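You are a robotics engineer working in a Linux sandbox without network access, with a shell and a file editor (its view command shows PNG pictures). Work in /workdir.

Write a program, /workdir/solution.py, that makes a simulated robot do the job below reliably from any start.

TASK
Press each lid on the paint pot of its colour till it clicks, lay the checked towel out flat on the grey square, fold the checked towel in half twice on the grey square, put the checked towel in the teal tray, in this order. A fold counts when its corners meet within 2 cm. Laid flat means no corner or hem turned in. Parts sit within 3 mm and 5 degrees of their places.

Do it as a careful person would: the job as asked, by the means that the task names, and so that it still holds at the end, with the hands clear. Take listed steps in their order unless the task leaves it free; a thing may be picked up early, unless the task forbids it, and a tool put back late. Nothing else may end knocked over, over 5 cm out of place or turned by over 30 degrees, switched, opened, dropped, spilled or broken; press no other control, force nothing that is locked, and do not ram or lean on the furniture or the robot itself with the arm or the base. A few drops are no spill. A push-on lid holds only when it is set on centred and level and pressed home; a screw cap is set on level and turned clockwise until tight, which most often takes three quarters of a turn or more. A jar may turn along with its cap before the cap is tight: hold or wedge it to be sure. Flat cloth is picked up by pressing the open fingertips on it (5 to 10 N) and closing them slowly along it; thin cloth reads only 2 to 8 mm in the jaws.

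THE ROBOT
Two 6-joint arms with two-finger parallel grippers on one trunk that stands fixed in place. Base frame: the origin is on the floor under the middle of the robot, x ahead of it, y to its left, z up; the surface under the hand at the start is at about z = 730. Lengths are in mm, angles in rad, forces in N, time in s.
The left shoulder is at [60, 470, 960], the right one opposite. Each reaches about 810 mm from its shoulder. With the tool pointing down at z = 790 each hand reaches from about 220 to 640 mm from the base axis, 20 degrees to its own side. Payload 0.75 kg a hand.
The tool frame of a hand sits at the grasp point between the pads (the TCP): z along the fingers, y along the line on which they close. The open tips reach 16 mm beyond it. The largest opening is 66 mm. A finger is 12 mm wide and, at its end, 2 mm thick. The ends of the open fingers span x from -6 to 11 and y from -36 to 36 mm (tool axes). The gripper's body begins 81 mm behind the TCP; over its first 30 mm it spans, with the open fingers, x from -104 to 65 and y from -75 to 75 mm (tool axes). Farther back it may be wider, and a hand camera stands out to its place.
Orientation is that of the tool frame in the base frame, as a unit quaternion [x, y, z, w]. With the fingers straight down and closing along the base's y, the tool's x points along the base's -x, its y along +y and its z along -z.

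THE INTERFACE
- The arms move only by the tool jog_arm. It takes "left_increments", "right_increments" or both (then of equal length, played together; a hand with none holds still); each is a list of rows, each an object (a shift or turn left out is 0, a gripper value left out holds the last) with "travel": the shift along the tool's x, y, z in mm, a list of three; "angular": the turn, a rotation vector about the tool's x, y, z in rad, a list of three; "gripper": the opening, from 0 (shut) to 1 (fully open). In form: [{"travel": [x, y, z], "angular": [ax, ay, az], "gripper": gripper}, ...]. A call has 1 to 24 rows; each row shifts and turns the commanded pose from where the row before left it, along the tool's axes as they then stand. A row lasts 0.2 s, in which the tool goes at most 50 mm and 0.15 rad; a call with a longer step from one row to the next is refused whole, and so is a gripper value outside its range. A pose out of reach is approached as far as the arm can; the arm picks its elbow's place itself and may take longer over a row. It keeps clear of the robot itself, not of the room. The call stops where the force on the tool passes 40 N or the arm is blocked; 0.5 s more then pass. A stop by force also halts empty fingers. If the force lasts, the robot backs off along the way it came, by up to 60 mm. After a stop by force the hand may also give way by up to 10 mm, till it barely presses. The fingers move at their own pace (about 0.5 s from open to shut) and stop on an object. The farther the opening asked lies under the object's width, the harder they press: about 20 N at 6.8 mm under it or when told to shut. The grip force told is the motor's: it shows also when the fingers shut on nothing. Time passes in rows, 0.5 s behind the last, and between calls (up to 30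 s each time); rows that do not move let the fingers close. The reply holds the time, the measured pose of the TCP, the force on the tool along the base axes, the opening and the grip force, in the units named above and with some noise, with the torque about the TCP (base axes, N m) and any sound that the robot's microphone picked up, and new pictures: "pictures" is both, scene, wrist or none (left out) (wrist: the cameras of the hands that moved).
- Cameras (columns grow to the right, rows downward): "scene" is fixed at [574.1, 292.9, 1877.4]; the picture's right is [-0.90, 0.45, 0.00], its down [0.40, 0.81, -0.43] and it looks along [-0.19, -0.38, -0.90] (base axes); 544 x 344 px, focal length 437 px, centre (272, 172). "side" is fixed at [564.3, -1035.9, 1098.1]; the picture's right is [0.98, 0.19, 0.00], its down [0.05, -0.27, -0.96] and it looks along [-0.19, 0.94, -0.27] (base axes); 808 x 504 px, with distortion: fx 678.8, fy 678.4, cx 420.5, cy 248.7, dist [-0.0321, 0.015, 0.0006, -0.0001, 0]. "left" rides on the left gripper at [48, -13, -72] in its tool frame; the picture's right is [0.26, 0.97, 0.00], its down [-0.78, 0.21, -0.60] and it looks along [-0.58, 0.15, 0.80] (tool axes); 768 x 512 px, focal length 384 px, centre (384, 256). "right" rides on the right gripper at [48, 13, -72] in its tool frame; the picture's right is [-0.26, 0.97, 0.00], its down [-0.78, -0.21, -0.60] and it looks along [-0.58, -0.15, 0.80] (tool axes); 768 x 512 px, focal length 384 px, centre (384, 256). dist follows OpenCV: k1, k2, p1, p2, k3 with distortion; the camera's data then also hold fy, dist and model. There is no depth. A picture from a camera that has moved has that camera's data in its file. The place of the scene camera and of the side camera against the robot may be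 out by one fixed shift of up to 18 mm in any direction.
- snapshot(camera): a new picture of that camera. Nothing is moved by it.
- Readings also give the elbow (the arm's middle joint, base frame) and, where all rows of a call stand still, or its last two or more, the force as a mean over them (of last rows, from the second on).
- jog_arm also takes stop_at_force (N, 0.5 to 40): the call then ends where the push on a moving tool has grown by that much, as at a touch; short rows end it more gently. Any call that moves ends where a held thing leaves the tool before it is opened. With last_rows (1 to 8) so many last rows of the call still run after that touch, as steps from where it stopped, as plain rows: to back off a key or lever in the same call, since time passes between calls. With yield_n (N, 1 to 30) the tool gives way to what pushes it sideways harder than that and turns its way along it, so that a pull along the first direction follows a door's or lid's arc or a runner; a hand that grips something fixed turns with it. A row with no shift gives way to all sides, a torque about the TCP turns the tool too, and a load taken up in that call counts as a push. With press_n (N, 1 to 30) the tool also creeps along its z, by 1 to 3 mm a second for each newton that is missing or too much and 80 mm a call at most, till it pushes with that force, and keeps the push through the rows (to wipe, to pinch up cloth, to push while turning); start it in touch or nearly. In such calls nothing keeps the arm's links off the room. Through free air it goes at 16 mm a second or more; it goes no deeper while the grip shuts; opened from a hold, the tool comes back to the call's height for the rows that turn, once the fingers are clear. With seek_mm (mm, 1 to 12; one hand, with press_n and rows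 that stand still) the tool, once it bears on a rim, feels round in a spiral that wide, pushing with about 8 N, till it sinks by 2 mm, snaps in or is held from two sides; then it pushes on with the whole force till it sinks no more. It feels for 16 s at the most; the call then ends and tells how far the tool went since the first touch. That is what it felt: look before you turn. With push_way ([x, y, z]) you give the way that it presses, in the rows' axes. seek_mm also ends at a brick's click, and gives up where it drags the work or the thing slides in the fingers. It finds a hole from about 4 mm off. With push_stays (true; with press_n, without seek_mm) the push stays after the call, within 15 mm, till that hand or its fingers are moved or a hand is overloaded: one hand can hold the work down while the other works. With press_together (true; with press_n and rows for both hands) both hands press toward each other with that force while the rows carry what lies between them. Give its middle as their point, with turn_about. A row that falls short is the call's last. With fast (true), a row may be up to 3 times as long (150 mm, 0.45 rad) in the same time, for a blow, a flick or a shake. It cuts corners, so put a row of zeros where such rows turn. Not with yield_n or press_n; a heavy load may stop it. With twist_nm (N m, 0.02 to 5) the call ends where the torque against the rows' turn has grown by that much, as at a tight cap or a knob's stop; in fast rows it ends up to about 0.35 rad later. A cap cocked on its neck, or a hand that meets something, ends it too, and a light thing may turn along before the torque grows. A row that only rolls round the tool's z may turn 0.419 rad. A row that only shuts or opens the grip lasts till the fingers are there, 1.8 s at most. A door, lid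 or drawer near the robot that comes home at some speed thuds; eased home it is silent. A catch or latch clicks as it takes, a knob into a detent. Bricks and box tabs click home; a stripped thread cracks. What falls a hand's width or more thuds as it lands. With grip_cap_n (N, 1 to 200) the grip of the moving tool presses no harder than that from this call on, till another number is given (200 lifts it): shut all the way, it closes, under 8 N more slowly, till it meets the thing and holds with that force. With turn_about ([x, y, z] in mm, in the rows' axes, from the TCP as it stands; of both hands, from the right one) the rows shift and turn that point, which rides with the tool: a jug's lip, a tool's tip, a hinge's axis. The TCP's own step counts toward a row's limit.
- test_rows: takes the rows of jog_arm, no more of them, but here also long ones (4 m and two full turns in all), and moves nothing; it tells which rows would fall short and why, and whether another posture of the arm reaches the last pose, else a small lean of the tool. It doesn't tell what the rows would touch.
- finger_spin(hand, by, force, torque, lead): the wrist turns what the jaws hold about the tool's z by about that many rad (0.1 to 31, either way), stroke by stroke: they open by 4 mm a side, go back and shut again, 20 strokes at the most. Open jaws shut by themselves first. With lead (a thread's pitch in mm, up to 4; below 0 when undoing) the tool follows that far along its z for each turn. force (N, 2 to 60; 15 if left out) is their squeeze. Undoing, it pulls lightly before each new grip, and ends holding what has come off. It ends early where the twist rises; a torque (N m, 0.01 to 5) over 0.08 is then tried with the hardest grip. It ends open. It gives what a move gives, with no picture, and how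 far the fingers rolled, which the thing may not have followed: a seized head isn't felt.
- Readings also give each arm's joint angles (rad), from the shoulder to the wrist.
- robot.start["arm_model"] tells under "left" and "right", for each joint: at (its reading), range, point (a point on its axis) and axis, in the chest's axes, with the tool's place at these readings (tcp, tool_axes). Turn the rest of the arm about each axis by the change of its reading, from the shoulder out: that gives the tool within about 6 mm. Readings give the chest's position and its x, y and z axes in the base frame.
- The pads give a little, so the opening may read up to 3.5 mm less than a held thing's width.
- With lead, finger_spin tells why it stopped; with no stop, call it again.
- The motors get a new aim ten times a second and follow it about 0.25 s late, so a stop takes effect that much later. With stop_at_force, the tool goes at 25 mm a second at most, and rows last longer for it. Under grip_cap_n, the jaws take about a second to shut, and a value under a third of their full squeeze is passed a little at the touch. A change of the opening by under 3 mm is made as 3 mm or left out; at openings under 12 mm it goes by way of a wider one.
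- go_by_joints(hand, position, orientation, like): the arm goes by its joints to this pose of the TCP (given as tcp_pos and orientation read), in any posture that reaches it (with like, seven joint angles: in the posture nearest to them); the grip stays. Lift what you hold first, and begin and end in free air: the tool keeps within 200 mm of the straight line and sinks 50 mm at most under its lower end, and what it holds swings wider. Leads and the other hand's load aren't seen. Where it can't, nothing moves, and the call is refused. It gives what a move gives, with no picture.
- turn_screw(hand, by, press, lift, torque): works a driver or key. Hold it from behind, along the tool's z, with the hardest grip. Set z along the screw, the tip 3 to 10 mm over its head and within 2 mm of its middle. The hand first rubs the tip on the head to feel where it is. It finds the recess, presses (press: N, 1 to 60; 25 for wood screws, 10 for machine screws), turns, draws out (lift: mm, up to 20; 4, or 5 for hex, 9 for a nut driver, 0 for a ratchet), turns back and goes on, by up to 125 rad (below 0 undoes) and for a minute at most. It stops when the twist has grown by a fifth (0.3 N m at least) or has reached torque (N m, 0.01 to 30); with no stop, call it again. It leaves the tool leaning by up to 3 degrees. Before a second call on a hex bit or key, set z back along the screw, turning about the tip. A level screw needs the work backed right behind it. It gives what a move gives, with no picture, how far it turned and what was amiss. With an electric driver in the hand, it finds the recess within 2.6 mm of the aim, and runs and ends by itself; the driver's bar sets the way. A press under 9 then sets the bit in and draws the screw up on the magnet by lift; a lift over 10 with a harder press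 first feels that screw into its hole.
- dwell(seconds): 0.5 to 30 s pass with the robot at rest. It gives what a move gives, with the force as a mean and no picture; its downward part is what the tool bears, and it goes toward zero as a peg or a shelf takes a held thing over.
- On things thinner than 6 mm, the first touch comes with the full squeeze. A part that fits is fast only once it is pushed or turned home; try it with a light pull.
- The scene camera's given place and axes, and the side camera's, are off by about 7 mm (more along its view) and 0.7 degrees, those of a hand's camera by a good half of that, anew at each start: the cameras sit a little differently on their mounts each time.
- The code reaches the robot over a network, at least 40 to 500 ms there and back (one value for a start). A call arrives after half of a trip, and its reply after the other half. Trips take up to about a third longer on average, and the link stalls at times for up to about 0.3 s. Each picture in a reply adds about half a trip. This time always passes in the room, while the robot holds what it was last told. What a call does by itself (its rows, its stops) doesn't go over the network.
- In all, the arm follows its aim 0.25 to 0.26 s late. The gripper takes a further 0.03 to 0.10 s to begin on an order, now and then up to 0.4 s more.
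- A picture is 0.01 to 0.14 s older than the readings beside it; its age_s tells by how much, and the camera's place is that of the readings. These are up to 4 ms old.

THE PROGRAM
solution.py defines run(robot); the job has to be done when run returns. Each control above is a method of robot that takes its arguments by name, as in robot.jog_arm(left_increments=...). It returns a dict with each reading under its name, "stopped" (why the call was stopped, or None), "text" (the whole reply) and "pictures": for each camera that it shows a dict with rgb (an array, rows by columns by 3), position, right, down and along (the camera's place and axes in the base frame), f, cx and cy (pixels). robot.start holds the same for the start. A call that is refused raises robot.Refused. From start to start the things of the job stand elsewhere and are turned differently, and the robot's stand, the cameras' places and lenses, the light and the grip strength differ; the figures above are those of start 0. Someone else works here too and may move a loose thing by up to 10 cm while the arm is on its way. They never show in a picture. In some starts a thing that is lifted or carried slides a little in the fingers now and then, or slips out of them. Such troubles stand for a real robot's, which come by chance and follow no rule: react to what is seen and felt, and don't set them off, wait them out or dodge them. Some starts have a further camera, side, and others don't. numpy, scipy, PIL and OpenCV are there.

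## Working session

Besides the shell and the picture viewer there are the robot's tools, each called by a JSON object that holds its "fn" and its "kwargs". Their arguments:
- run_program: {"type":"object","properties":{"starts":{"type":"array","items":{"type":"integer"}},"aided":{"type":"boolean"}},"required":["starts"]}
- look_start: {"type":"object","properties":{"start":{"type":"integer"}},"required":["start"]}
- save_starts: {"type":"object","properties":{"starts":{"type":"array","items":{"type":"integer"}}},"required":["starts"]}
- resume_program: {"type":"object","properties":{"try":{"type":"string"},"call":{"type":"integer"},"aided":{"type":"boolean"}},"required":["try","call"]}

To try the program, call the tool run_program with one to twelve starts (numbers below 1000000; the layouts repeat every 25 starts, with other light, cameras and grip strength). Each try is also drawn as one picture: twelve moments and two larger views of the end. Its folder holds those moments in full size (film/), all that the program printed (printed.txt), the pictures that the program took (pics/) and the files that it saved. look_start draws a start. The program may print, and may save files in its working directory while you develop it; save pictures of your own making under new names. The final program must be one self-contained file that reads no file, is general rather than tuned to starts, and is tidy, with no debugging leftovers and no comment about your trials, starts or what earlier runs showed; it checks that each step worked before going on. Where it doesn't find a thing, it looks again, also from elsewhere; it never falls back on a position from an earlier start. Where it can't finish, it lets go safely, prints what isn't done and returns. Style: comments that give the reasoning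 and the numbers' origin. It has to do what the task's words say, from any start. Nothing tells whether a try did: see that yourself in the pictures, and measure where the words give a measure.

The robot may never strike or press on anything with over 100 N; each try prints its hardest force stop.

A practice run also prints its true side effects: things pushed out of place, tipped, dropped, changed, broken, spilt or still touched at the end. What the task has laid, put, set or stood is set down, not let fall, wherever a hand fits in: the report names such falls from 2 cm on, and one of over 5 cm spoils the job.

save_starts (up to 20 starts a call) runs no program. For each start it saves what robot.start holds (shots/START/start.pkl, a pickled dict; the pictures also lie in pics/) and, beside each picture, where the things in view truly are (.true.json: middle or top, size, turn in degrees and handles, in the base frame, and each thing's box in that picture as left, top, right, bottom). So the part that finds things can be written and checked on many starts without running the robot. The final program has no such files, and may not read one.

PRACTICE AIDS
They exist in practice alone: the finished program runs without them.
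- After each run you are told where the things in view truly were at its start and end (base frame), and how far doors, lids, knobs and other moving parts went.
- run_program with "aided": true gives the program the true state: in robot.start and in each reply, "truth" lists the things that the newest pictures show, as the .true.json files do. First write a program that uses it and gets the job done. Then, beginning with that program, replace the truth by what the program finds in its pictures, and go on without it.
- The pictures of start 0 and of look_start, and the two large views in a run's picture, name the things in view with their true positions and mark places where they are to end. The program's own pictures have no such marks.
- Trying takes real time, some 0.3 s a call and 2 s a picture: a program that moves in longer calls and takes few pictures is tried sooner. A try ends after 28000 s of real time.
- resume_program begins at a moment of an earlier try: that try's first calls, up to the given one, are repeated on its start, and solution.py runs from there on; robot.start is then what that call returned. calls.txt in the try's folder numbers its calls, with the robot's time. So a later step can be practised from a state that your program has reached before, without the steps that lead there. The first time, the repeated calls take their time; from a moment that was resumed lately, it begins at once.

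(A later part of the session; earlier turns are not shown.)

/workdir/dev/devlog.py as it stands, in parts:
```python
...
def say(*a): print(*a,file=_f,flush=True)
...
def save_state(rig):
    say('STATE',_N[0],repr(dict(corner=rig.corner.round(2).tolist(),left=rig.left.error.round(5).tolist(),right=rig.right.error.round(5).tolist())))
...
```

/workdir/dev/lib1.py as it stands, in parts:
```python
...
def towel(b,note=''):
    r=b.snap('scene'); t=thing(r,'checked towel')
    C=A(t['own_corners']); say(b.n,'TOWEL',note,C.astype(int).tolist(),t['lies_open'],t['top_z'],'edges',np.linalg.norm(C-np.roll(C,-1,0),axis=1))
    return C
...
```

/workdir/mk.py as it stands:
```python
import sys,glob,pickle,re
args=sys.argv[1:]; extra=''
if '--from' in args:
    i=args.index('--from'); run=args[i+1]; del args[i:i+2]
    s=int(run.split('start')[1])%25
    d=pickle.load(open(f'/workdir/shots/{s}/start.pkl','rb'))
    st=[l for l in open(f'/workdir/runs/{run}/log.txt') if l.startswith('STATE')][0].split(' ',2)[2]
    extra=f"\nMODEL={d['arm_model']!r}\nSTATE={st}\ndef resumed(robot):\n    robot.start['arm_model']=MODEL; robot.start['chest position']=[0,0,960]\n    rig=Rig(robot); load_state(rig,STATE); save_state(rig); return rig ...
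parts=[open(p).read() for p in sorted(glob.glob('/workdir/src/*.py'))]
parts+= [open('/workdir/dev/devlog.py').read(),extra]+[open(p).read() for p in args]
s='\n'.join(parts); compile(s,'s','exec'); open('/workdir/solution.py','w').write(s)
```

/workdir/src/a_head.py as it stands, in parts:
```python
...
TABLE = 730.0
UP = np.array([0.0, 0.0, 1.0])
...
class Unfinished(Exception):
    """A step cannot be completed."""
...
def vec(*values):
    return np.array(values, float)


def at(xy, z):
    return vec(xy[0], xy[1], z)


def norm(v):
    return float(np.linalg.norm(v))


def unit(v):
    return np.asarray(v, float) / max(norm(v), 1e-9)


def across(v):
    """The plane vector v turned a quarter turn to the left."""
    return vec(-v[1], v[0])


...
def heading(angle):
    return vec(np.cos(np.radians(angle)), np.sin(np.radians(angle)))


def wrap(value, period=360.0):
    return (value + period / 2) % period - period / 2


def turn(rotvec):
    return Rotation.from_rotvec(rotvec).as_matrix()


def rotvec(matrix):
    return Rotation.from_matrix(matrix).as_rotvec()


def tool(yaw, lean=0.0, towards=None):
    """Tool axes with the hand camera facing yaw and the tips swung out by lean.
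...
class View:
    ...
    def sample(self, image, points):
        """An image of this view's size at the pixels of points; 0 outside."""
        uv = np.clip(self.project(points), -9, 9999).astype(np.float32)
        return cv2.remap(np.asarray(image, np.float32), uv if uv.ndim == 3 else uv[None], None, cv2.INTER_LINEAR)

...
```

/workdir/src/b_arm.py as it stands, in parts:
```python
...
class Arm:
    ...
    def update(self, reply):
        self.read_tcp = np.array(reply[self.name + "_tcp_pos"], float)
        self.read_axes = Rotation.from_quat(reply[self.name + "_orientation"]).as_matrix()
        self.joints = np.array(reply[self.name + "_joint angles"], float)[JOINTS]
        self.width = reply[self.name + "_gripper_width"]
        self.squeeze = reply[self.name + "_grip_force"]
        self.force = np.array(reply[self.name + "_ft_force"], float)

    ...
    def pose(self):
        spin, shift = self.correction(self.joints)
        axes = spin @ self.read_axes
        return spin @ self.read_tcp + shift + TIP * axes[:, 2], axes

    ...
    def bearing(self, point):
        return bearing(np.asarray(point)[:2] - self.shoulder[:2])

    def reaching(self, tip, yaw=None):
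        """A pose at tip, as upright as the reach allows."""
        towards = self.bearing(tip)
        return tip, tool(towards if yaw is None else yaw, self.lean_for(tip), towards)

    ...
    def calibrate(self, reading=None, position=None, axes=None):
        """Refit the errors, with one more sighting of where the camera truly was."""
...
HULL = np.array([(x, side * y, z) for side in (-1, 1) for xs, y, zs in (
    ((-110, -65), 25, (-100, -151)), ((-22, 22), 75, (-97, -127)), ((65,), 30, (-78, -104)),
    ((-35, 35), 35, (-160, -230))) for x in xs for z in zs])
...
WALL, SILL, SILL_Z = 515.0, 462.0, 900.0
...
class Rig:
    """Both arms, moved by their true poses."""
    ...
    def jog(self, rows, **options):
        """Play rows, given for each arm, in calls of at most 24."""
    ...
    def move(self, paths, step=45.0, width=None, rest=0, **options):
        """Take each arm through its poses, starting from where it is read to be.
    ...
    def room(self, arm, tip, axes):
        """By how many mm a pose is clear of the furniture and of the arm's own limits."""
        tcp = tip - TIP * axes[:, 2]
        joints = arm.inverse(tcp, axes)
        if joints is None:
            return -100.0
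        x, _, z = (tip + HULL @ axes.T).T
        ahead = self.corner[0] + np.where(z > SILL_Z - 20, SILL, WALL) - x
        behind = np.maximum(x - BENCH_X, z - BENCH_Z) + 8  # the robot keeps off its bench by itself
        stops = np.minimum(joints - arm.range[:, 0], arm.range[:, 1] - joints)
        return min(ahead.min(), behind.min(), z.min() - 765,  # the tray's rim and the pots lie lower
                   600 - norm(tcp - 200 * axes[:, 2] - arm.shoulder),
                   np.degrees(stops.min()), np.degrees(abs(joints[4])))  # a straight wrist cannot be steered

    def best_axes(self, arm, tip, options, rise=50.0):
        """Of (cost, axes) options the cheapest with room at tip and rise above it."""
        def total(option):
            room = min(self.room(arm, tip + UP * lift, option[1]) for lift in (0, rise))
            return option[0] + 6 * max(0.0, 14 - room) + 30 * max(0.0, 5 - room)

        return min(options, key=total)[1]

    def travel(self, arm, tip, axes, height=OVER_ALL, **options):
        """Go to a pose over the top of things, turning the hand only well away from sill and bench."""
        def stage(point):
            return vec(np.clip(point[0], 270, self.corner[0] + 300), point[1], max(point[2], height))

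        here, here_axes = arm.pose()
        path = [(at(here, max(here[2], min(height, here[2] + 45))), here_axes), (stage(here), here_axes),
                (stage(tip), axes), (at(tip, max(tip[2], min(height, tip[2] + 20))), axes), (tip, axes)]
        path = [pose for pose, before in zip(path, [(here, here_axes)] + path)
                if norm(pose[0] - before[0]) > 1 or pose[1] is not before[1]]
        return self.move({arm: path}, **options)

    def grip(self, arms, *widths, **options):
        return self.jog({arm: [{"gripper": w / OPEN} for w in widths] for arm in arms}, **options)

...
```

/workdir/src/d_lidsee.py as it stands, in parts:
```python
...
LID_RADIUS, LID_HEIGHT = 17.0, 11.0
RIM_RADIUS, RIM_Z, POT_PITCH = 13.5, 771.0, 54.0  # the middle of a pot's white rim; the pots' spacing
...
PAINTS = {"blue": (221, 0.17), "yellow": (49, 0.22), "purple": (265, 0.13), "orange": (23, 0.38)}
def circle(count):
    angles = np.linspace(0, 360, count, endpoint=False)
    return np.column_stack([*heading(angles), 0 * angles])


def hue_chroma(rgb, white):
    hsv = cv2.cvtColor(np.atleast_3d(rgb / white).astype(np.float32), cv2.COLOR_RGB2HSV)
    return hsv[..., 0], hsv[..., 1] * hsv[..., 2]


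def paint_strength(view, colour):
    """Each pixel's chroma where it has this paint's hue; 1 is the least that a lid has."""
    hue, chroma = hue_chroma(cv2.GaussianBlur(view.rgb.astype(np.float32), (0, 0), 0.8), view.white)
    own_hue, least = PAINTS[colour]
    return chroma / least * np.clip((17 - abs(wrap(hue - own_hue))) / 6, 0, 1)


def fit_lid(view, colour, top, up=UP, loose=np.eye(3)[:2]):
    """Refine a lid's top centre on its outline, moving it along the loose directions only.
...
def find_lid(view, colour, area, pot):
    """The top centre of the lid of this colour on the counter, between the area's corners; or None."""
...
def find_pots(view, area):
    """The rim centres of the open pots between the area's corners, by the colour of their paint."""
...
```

```bash
cd /workdir; python3 - <<'E'
p='/workdir/src/b_arm.py';s=open(p).read()
s=s.replace('''z.min() - 765,  # the tray's rim and the pots lie lower''','''z.min() - 755,  # the tray's rim''')
s=s.replace('''np.degrees(stops.min()), np.degrees(abs(joints[4])))''','''2 * np.degrees(stops.min()), np.degrees(abs(joints[4])))''')
s=s.replace('''    def best_axes(self, arm, tip, options, rise=50.0):
        """Of (cost, axes) options the cheapest with room at tip and rise above it."""
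        def total(option):
            room = min(self.room(arm, tip + UP * lift, option[1]) for lift in (0, rise))
            return option[0] + 6 * max(0.0, 14 - room) + 30 * max(0.0, 5 - room)

        return min(options, key=total)[1]
''','''    def best_axes(self, arm, tip, options):
        """Of (cost, axes) options the cheapest that has room at tip and on the last 45 mm before it."""
        best, least = None, np.inf
        for cost, axes in sorted(options, key=lambda option: option[0]):
            if cost < least:
                room = min(self.room(arm, tip - back * axes[:, 2], axes) for back in (0, 45))
                cost += 6 * max(0.0, 14 - room) + 30 * max(0.0, 5 - room)
                if cost < least:
                    best, least = axes, cost
        return best
''')
s=s.replace('''        path = [(at(here, max(here[2], min(height, here[2] + 45))), here_axes), (stage(here), here_axes),
                (stage(tip), axes), (at(tip, max(tip[2], min(height, tip[2] + 20))), axes), (tip, axes)]
''','''        path = [(here - np.clip(height - here[2], 0, 45) * here_axes[:, 2], here_axes), (stage(here), here_axes),
                (stage(tip), axes), (tip, axes)]
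''')
open(p,'w').write(s)
E
cat > src/e_lids.py <<'E'
# ---------------------------------------------------------------- putting the lids on

SEATED = RIM_Z + 4.5  # the top of a lid that is home
# Where the right hand looks for lids and pots: x and y from the square's corner, height, yaw.
LOOKOUTS = [(230, -230, 300, -80), (230, -370, 300, -80), (120, -300, 280, 0), (280, -300, 280, 0),
            (230, -80, 300, -80), (280, -100, 280, 0), (100, -330, 200, -40), (280, -400, 200, 60)]


def stripes_in(rgb, white):
    """The towel's red checks; where only warp or weft is red they are pale."""
    hue, chroma = hue_chroma(rgb, white)
    return (abs(wrap(hue - 2)) < 11) & (chroma > 0.17 * (rgb / white).max(2)) & (chroma > 0.05)


class Lids:
    """The right hand puts the four lids on."""

    def __init__(self, rig, towel):
        self.rig, self.arm, self.towel = rig, rig.right, towel
        self.area = rig.corner + (-25, -490), rig.corner + (WALL, 30)  # the counter right of the square
        self.lids, self.pots, self.closed = {}, {}, []

    def run(self):
        for colour in PAINTS:
            for _ in range(6):
                if self.fetch(colour) and self.set_on(colour):
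                    break
                self.put_back()
            else:
                raise Unfinished("the %s lid is not on its pot" % colour)
            self.closed.append(colour)

    def look(self):
        view = self.rig.look(self.arm)
        self.pots.update(find_pots(view, self.area))
        return view

    def survey(self, colour):
        """Look around until this colour's lid and pot are both known."""
        for x, y, height, yaw in LOOKOUTS:
            if colour in self.lids and colour in self.pots:
                break
            self.rig.travel(self.arm, *self.arm.reaching(at(self.rig.corner + (x, y), TABLE + height), yaw))
            view = self.look()
            for other in PAINTS:
                top = None if other in self.closed else find_lid(view, other, self.area, self.pots.get(other))
                if top is not None:
                    self.lids[other] = top
        say('survey', self.lids, self.pots)
        return colour in self.lids and colour in self.pots

    def grasp_axes(self, top, clutter=lambda yaw: 0.0):
        """The most upright hand that has room at a lid; it leans only so that both tips stay level."""
        tip, options = at(top, TABLE + 4), []
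        for off in range(-165, 166, 15):
            yaw = self.arm.bearing(top) + off
            for lean in range(-35, 36, 7):
                hull = tip + HULL @ tool(yaw, lean).T
                bumps = sum(norm(point[:2] - pot[:2]) < 40 for point in hull[hull[:, 2] < SEATED + 8]
                            for pot in self.pots.values())
                options.append((abs(off) / 15 + 2 * abs(lean) + clutter(yaw) + 100 * bumps, tool(yaw, lean)))
        return self.rig.best_axes(self.arm, tip, options)

    def surroundings(self, view, colour, top):
        """A cost for each yaw of what lies where the fingers would come down, and whether the towel is in the way."""
        cells = view.cells(top - 70, top + 70, 1.0, TABLE + 5)
        rgb, seen = view.sample(view.rgb, cells), view.sample(view.free, cells) > 0.99
        own = view.sample(paint_strength(view, colour), cells) > 0.3
        own = ndimage.binary_dilation(own & (np.linalg.norm(cells - top, axis=2) < 30), iterations=4)
        things = (hue_chroma(rgb, view.white)[1] > 0.14) & seen & ~own
        cloth = ndimage.binary_opening(stripes_in(rgb, view.white) & seen & ~own, iterations=2)
        things[0, 0] = cloth[0, 0] = True  # so that a distance is defined on a bare counter too
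        # White cloth reaches up to 20 mm past the last stripe.
        to_things, to_cloth = ndimage.distance_transform_edt(~things), ndimage.distance_transform_edt(~cloth) - 20

        def gap(distance, yaw):
            return min(distance[tuple((70 + side * 26 * across(heading(yaw))).astype(int))] for side in (-1, 1))

        def clutter(yaw):
            return 4 * max(0.0, 20 - min(gap(to_things, yaw), gap(to_cloth, yaw)))

        face = top + np.concatenate([radius * circle(24) for radius in (7, 11, 14)])
        hidden = np.mean(view.sample(paint_strength(view, colour), face) < 0.6) > 0.06
        return clutter, hidden or max(gap(to_cloth, yaw) for yaw in range(0, 180, 15)) < 5

    def fetch(self, colour):
        """Pick a lid up, looking once more from just above it: things get moved."""
        rig, arm = self.rig, self.arm
        if not self.survey(colour):
            self.towel.take_to_square()  # it may hide the lid
            return False
        top = self.lids.pop(colour)
        axes = self.grasp_axes(top)
        for attempt in range(3):
            rig.travel(arm, at(top, TABLE + 4) - 48 * axes[:, 2], axes, width=50)
            view = self.look()
            found = find_lid(view, colour, (top[:2] - 120, top[:2] + 120), self.pots[colour])
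            say('lid', colour, top, found)
            if found is None:
                return False
            moved, top = norm(found - top), found
            if moved > 15:
                axes = self.grasp_axes(top)
                continue
            clutter, covered = self.surroundings(view, colour, top)
            if covered and self.towel.take_to_square():
                return False
            better = self.grasp_axes(top, clutter)
            if attempt == 2 or norm(rotvec(axes.T @ better)) < 0.1:
                break
            axes = better
        else:
            return False
        grasp = at(top, TABLE + 3.5 + 6 * abs(axes[2, 0]))  # a leaning tip's corner lies lower
        for back in (20, 9, 0):
            if rig.move({arm: (grasp - back * axes[:, 2], axes)}, step=10, stop_at_force=14)["stopped"]:
                return False
        rig.grip([arm], 0)
        tip, axes = arm.pose()
        # The lid's top centre and its upward axis, in tool axes; the jaws centre it along y.
        self.held, self.held_up = axes.T @ (top - tip) * (1, 0, 1), axes.T @ UP
        self.source = tip, axes
        return self.holding()

    def holding(self):
        return abs(self.arm.width - 2 * LID_RADIUS + 1) < 2.5 and self.arm.squeeze > 5

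    def put_back(self):
        """After a failure: a lid still in the fingers goes back where it lay."""
        rig, arm = self.rig, self.arm
        if self.holding():
            tip, axes = self.source
            rig.travel(arm, tip - 45 * axes[:, 2], axes)
            rig.move({arm: (tip, axes)}, step=8, stop_at_force=10)
        rig.grip([arm], 50)

    def above_pot(self, colour):
        """Take the lid to where its pot shows past it; gives the rim's centre and the hand's axes, or None."""
        rig, arm = self.rig, self.arm
        for _ in range(4):
            pot = self.pots.pop(colour)
            options = []
            for off in range(-165, 166, 15):  # turned about the upright only, the lid stays level
                axes = turn(UP * np.radians(arm.bearing(pot) + off + 90 - bearing(self.source[1][:2, 1])))
                axes = axes @ self.source[1]
                options.append((abs(off) / 15, axes @ turn(np.cross(self.held_up, axes.T @ UP))))
            axes = rig.best_axes(arm, at(pot, SEATED - 7), options)
            beyond = at(unit(-axes[:2, 0]) * 14, 0)
            rig.travel(arm, at(pot, SEATED + 36) + beyond, axes, height=SEATED + 40, step=35)
            view = self.look()
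            if not self.holding():
                self.pots.setdefault(colour, pot)
                return None
            if colour in self.pots and norm(self.pots[colour] - pot) < 12:
                # A lid may have slid in the fingers on the way.
                level = np.array([np.cross(view.hand_axes[:, 1], view.hand_axes @ self.held_up)])
                top, share = fit_lid(view, colour, view.tip + view.hand_axes @ self.held,
                                     view.hand_axes @ self.held_up, level)
                say('pot', pot, self.pots[colour], 'held', self.held, view.hand_axes.T @ (top - view.tip), share)
                if share > 0.25:
                    self.held = view.hand_axes.T @ (top - view.tip)
                return self.pots[colour], axes
            self.lids[colour] = None
            found = self.survey(colour)
            del self.lids[colour]
            if not found:
                return None
        return None

    def set_on(self, colour):
        """Lower the lid over the rim, press till it clicks, let go and look."""
        rig, arm = self.rig, self.arm
        snaps = rig.snaps
        for _ in range(3):
            found = self.above_pot(colour)
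            if found is None:
                return False
            pot, axes = found
            home = at(pot, SEATED) - axes @ self.held
            rig.move({arm: (home + 26 * UP, axes)}, step=10)
            for height in (17, 11, 8):  # the lid's edge meets the rim 6 mm over home
                rig.move({arm: (home + height * UP + at(arm.tip - home, 0) * 0.3, axes)}, step=6)
            rig.move({arm: (home - 6 * UP + at(arm.tip - home, 0) * 0.3, axes)}, step=2.5, stop_at_force=6)
            say('touch', arm.tip - home)
            if abs(arm.tip[2] - home[2]) < 3.5 or rig.snaps > snaps:
                break
        else:
            return False  # it kept landing on the rim
        self.press(snaps, (7, 12, 17))
        rig.move({arm: (arm.tip + 2 * UP, axes)})
        rig.grip([arm], 46)
        for attempt in range(3):
            rig.move({arm: (at(pot, SEATED) - 42 * axes[:, 2], axes)}, step=20, width=46)
            view = self.look()
            top, share = fit_lid(view, colour, at(pot, SEATED))
            say('on pot', top - pot, share, rig.snaps - snaps)
            if colour in find_pots(view, (pot[:2] - 30, pot[:2] + 30)) or share < 0.5 or norm((top - pot)[:2]) > 12:
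                return False
            if rig.snaps > snaps:
                return True
            if attempt < 2:  # it slid in the fingers before it clicked: press on its top
                rig.move({arm: (top + 12 * UP, axes)}, step=10, width=10)
                rig.move({arm: (top - 10 * UP, axes)}, step=3, stop_at_force=5)
                self.press(snaps, (10, 16, 22, 28))
        return False

    def press(self, snaps, forces):
        """Press by steps, since a large step overshoots, and no harder than the click needs."""
        for force in forces:
            if self.rig.snaps == snaps:
                self.rig.jog({self.arm: [{}] * 6}, press_n=force, push_way=(self.arm.read_axes.T @ -UP).tolist())

E
cat > dev/e11.py <<'E'
class T0:
    def take_to_square(self): say('TOWEL IN THE WAY'); return False
def run(robot):
    rig=Rig(robot)
    calibrate(rig); save_state(rig)
    try: Lids(rig,T0()).run()
    except Unfinished as e: print(e)
    rig.travel(rig.right,*rig.right.reaching(vec(330,-400,950)))
E
python3 mk.py dev/e11.py
```

```text
(no output)
```

{"fn": "run_program", "kwargs": {"starts": [21,24,4,8,18,22], "aided": true}}

```text
start 21: the program ran to its end; ended at 228 s after 120 calls; force stops 0; side effects: none; picture: runs/014_start21/film.png
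truly, at the start (base frame, mm): four-pot paint set middle [454.0, -466.0, 750.0], turned -92.0 degrees; blue paint lid middle [321.0, -398.0, 735.0], turned -142.0 degrees; yellow paint lid middle [474.0, -361.0, 735.0], turned 115.0 degrees; purple paint lid middle [287.0, -467.0, 735.0], turned -3.0 degrees; orange paint lid middle [712.0, -402.0, 735.0], turned -176.0 degrees; checked towel middle [394.0, -180.0, 749.0], its own corners [[291.0, -66.0, 731.0], [313.0, -117.0, 743.0], [486.0, -258.0, 731.0], [403.0, -160.0, 767.0]], 24% lying open; grey square top [530.0, 245.0, 730.0], turned -90.0 degrees; towel tray top [672.0, -210.0, 734.0], turned -90.0 degrees
truly, at the end (base frame, mm): four-pot paint set middle [464.0, -466.0, 750.0], turned -92.0 degrees; blue paint lid middle [383.0, -463.0, 769.0], turned -156.0 degrees; yellow paint lid middle [437.0, -465.0, 769.0], turned 102.0 degrees; purple paint lid middle [491.0, -467.0, 769.0], turned -3.0 degrees; orange paint lid middle [545.0, -469.0, 769.0], turned 13.0 degrees; checked towel middle [394.0, -180.0, 749.0], its own corners [[291.0, -66.0, 731.0], [313.0, -117.0, 743.0], [486.0, -258.0, 731.0], [403.0, -160.0, 767.0]], 24% lying open; grey square top [530.0, 245.0, 730.0], turned -90.0 degrees; towel tray top [672.0, -210.0, 734.0], turned -90.0 degrees; yellow t-shirt middle [497.0, 649.0, 782.0], its own corners (two of the hem, then the upper outer ends) [[594.0, 680.0, 779.0], [591.0, 616.0, 785.0], [525.0, 594.0, 780.0], [518.0, 705.0, 780.0]], the middle of its top edge [596.0, 650.0, 777.0], 27% lying open; folded yellow t-shirt middle [515.0, 643.0, 760.0], turned -89.0 degrees; folded yellow t-shirt middle [510.0, 647.0, 740.0], turned -91.0 degrees

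start 24: the program ran to its end; ended at 532 s after 255 calls; force stops 0; side effects: none; picture: runs/014_start24/film.png
truly, at the start (base frame, mm): four-pot paint set middle [503.0, -464.0, 750.0], turned -87.0 degrees; blue paint lid middle [405.0, -380.0, 735.0], turned 53.0 degrees; yellow paint lid middle [680.0, -406.0, 735.0], turned 15.0 degrees; purple paint lid middle [300.0, -290.0, 735.0], turned -74.0 degrees; orange paint lid middle [266.0, -386.0, 735.0], turned 135.0 degrees; checked towel middle [311.0, -143.0, 748.0], its own corners [[212.0, -44.0, 731.0], [255.0, -104.0, 731.0], [420.0, -222.0, 731.0], [313.0, -104.0, 741.0]], 22% lying open; grey square top [480.0, 245.0, 730.0], turned -90.0 degrees; towel tray top [569.0, -151.0, 734.0], turned -90.0 degrees; teal tray middle [569.0, -151.0, 742.0], turned -90.0 degrees
truly, at the end (base frame, mm): four-pot paint set middle [507.0, -464.0, 750.0], turned -87.0 degrees; blue paint lid middle [426.0, -468.0, 769.0], turned 40.0 degrees; yellow paint lid middle [448.0, -400.0, 735.0], turned -111.0 degrees; purple paint lid middle [300.0, -290.0, 735.0], turned -74.0 degrees; orange paint lid middle [266.0, -386.0, 735.0], turned 135.0 degrees; checked towel middle [311.0, -143.0, 748.0], its own corners [[212.0, -44.0, 731.0], [255.0, -104.0, 731.0], [420.0, -222.0, 731.0], [313.0, -104.0, 741.0]], 22% lying open; grey square top [480.0, 245.0, 730.0], turned -90.0 degrees; towel tray top [569.0, -151.0, 734.0], turned -90.0 degrees; yellow t-shirt middle [447.0, 649.0, 782.0], its own corners (two of the hem, then the upper outer ends) [[544.0, 680.0, 779.0], [541.0, 616.0, 785.0], [475.0, 594.0, 780.0], [468.0, 705.0, 780.0]], the middle of its top edge [546.0, 650.0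, 777.0], 27% lying open; folded yellow t-shirt middle [465.0, 643.0, 760.0], turned -89.0 degrees; folded yellow t-shirt middle [460.0, 647.0, 740.0], turned -91.0 degrees; teal tray middle [569.0, -151.0, 742.0], turned -90.0 degrees
the yellow lid is not on its pot

start 4: the program ran to its end; ended at 179 s after 107 calls; force stops 0; side effects: none; picture: runs/014_start4/film.png
truly, at the start (base frame, mm): four-pot paint set middle [383.0, -519.0, 750.0], turned -84.0 degrees; blue paint lid middle [462.0, -337.0, 735.0], turned 142.0 degrees; yellow paint lid middle [435.0, -428.0, 735.0], turned -171.0 degrees; purple paint lid middle [248.0, -439.0, 735.0], turned 178.0 degrees; orange paint lid middle [561.0, -512.0, 735.0], turned 64.0 degrees; checked towel middle [346.0, -223.0, 750.0], its own corners [[291.0, -82.0, 750.0], [272.0, -174.0, 731.0], [423.0, -314.0, 733.0], [373.0, -207.0, 780.0]], 23% lying open; grey square top [480.0, 195.0, 730.0], turned -90.0 degrees; towel tray top [618.0, -293.0, 734.0], turned -90.0 degrees
truly, at the end (base frame, mm): four-pot paint set middle [378.0, -522.0, 750.0], turned -84.0 degrees; blue paint lid middle [297.0, -530.0, 769.0], turned 155.0 degrees; yellow paint lid middle [351.0, -525.0, 769.0], turned 173.0 degrees; purple paint lid middle [405.0, -519.0, 769.0], turned 159.0 degrees; orange paint lid middle [459.0, -513.0, 769.0], turned 63.0 degrees; checked towel middle [346.0, -223.0, 750.0], its own corners [[291.0, -82.0, 750.0], [272.0, -174.0, 731.0], [423.0, -314.0, 733.0], [373.0, -207.0, 780.0]], 23% lying open; grey square top [480.0, 195.0, 730.0], turned -90.0 degrees; towel tray top [618.0, -293.0, 734.0], turned -90.0 degrees; yellow t-shirt middle [447.0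, 599.0, 782.0], its own corners (two of the hem, then the upper outer ends) [[544.0, 630.0, 779.0], [541.0, 565.0, 785.0], [475.0, 543.0, 780.0], [469.0, 655.0, 780.0]], the middle of its top edge [546.0, 600.0, 777.0], 27% lying open; folded yellow t-shirt middle [465.0, 593.0, 760.0], turned -89.0 degrees; teal tray middle [618.0, -293.0, 742.0], turned -90.0 degrees; folded yellow t-shirt middle [460.0, 597.0, 740.0], turned -91.0 degrees

start 8: the program ran to its end; ended at 282 s after 153 calls; force stops 0; side effects: none; picture: runs/014_start8/film.png
truly, at the start (base frame, mm): four-pot paint set middle [544.0, -447.0, 750.0], turned -88.0 degrees; blue paint lid middle [339.0, -495.0, 735.0], turned 86.0 degrees; yellow paint lid middle [502.0, -310.0, 735.0], turned 79.0 degrees; purple paint lid middle [357.0, -427.0, 735.0], turned -39.0 degrees; orange paint lid middle [508.0, -376.0, 735.0], turned 50.0 degrees; checked towel middle [386.0, -189.0, 748.0], its own corners [[302.0, -46.0, 733.0], [334.0, -117.0, 731.0], [462.0, -287.0, 731.0], [511.0, -155.0, 735.0]], 31% lying open; grey square top [530.0, 245.0, 730.0], turned -90.0 degrees; towel tray top [669.0, -220.0, 734.0], turned -91.0 degrees
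truly, at the end (base frame, mm): four-pot paint set middle [556.0, -443.0, 750.0], turned -87.0 degrees; blue paint lid middle [475.0, -447.0, 769.0], turned -173.0 degrees; yellow paint lid middle [529.0, -444.0, 769.0], turned 79.0 degrees; purple paint lid middle [583.0, -442.0, 769.0], turned -45.0 degrees; orange paint lid middle [637.0, -439.0, 769.0], turned 101.0 degrees; checked towel middle [386.0, -189.0, 748.0], its own corners [[302.0, -46.0, 733.0], [334.0, -117.0, 731.0], [462.0, -287.0, 731.0], [511.0, -155.0, 735.0]], 31% lying open; grey square top [530.0, 245.0, 730.0], turned -90.0 degrees; towel tray top [669.0, -220.0, 734.0], turned -91.0 degrees; yellow t-shirt middle [497.0, 649.0, 782.0], its own corners (two of the hem, then the upper outer ends) [[594.0, 680.0, 779.0], [591.0, 616.0, 785.0], [525.0, 594.0, 780.0], [518.0, 705.0, 780.0]], the middle of its top edge [596.0, 650.0, 777.0], 27% lying open; folded yellow t-shirt middle [515.0, 643.0, 760.0], turned -89.0 degrees; folded yellow t-shirt middle [510.0, 647.0, 740.0], turned -91.0 degrees

start 18: the program ran to its end; ended at 169 s after 101 calls; force stops 0; side effects: none; picture: runs/014_start18/film.png
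truly, at the start (base frame, mm): four-pot paint set middle [379.0, -505.0, 750.0], turned -96.0 degrees; blue paint lid middle [456.0, -363.0, 735.0], turned -21.0 degrees; yellow paint lid middle [461.0, -422.0, 735.0], turned -173.0 degrees; purple paint lid middle [330.0, -405.0, 735.0], turned -42.0 degrees; orange paint lid middle [408.0, -425.0, 735.0], turned -177.0 degrees; checked towel middle [329.0, -237.0, 750.0], its own corners [[226.0, -124.0, 733.0], [254.0, -184.0, 731.0], [413.0, -356.0, 731.0], [372.0, -209.0, 777.0]], 26% lying open; grey square top [480.0, 195.0, 730.0], turned -90.0 degrees; towel tray top [622.0, -260.0, 734.0], turned -90.0 degrees; teal tray middle [622.0, -260.0, 742.0], turned -90.0 degrees
truly, at the end (base frame, mm): four-pot paint set middle [382.0, -503.0, 750.0], turned -96.0 degrees; blue paint lid middle [301.0, -495.0, 769.0], turned 3.0 degrees; yellow paint lid middle [355.0, -501.0, 769.0], turned 174.0 degrees; purple paint lid middle [409.0, -506.0, 769.0], turned -61.0 degrees; orange paint lid middle [462.0, -512.0, 769.0], turned 169.0 degrees; checked towel middle [329.0, -237.0, 750.0], its own corners [[226.0, -124.0, 733.0], [254.0, -184.0, 731.0], [413.0, -356.0, 731.0], [372.0, -209.0, 777.0]], 26% lying open; grey square top [480.0, 195.0, 730.0], turned -90.0 degrees; towel tray top [622.0, -260.0, 734.0], turned -90.0 degrees; yellow t-shirt middle [447.0, 599.0, 782.0], its own corners (two of the hem, then the upper outer ends) [[544.0, 630.0, 779.0], [541.0, 566.0, 785.0], [475.0, 544.0, 780.0], [468.0, 655.0, 780.0]], the middle of its top edge [546.0, 600.0, 777.0], 27% lying open; folded yellow t-shirt middle [465.0, 593.0, 760.0], turned -89.0 degrees; teal tray middle [622.0, -260.0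, 742.0], turned -90.0 degrees; folded yellow t-shirt middle [460.0, 597.0, 740.0], turned -91.0 degrees

start 22: the program ran to its end; ended at 167 s after 96 calls; force stops 0; side effects: none; picture: runs/014_start22/film.png
truly, at the start (base frame, mm): four-pot paint set middle [389.0, -471.0, 750.0], turned -89.0 degrees; blue paint lid middle [304.0, -369.0, 735.0], turned -173.0 degrees; yellow paint lid middle [634.0, -333.0, 735.0], turned -114.0 degrees; purple paint lid middle [311.0, -286.0, 735.0], turned -163.0 degrees; orange paint lid middle [378.0, -358.0, 735.0], turned 171.0 degrees; checked towel middle [405.0, -182.0, 752.0], its own corners [[318.0, -55.0, 734.0], [343.0, -118.0, 731.0], [462.0, -284.0, 731.0], [407.0, -197.0, 786.0]], 23% lying open; grey square top [480.0, 245.0, 730.0], turned -90.0 degrees; towel tray top [568.0, -135.0, 734.0], turned -83.0 degrees; teal tray middle [568.0, -135.0, 742.0], turned -83.0 degrees
truly, at the end (base frame, mm): four-pot paint set middle [381.0, -473.0, 750.0], turned -89.0 degrees; blue paint lid middle [300.0, -474.0, 769.0], turned 165.0 degrees; yellow paint lid middle [354.0, -473.0, 769.0], turned 72.0 degrees; purple paint lid middle [408.0, -473.0, 769.0], turned 160.0 degrees; orange paint lid middle [462.0, -472.0, 769.0], turned 151.0 degrees; checked towel middle [405.0, -182.0, 752.0], its own corners [[318.0, -55.0, 734.0], [343.0, -118.0, 731.0], [462.0, -284.0, 731.0], [407.0, -197.0, 786.0]], 23% lying open; grey square top [480.0, 245.0, 730.0], turned -90.0 degrees; towel tray top [568.0, -135.0, 734.0], turned -83.0 degrees; yellow t-shirt middle [447.0, 649.0, 782.0], its own corners (two of the hem, then the upper outer ends) [[544.0, 680.0, 779.0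], [541.0, 616.0, 785.0], [475.0, 594.0, 780.0], [468.0, 705.0, 780.0]], the middle of its top edge [546.0, 650.0, 777.0], 27% lying open; folded yellow t-shirt middle [465.0, 643.0, 760.0], turned -89.0 degrees; folded yellow t-shirt middle [460.0, 647.0, 740.0], turned -91.0 degrees; teal tray middle [568.0, -135.0, 742.0], turned -83.0 degrees
```

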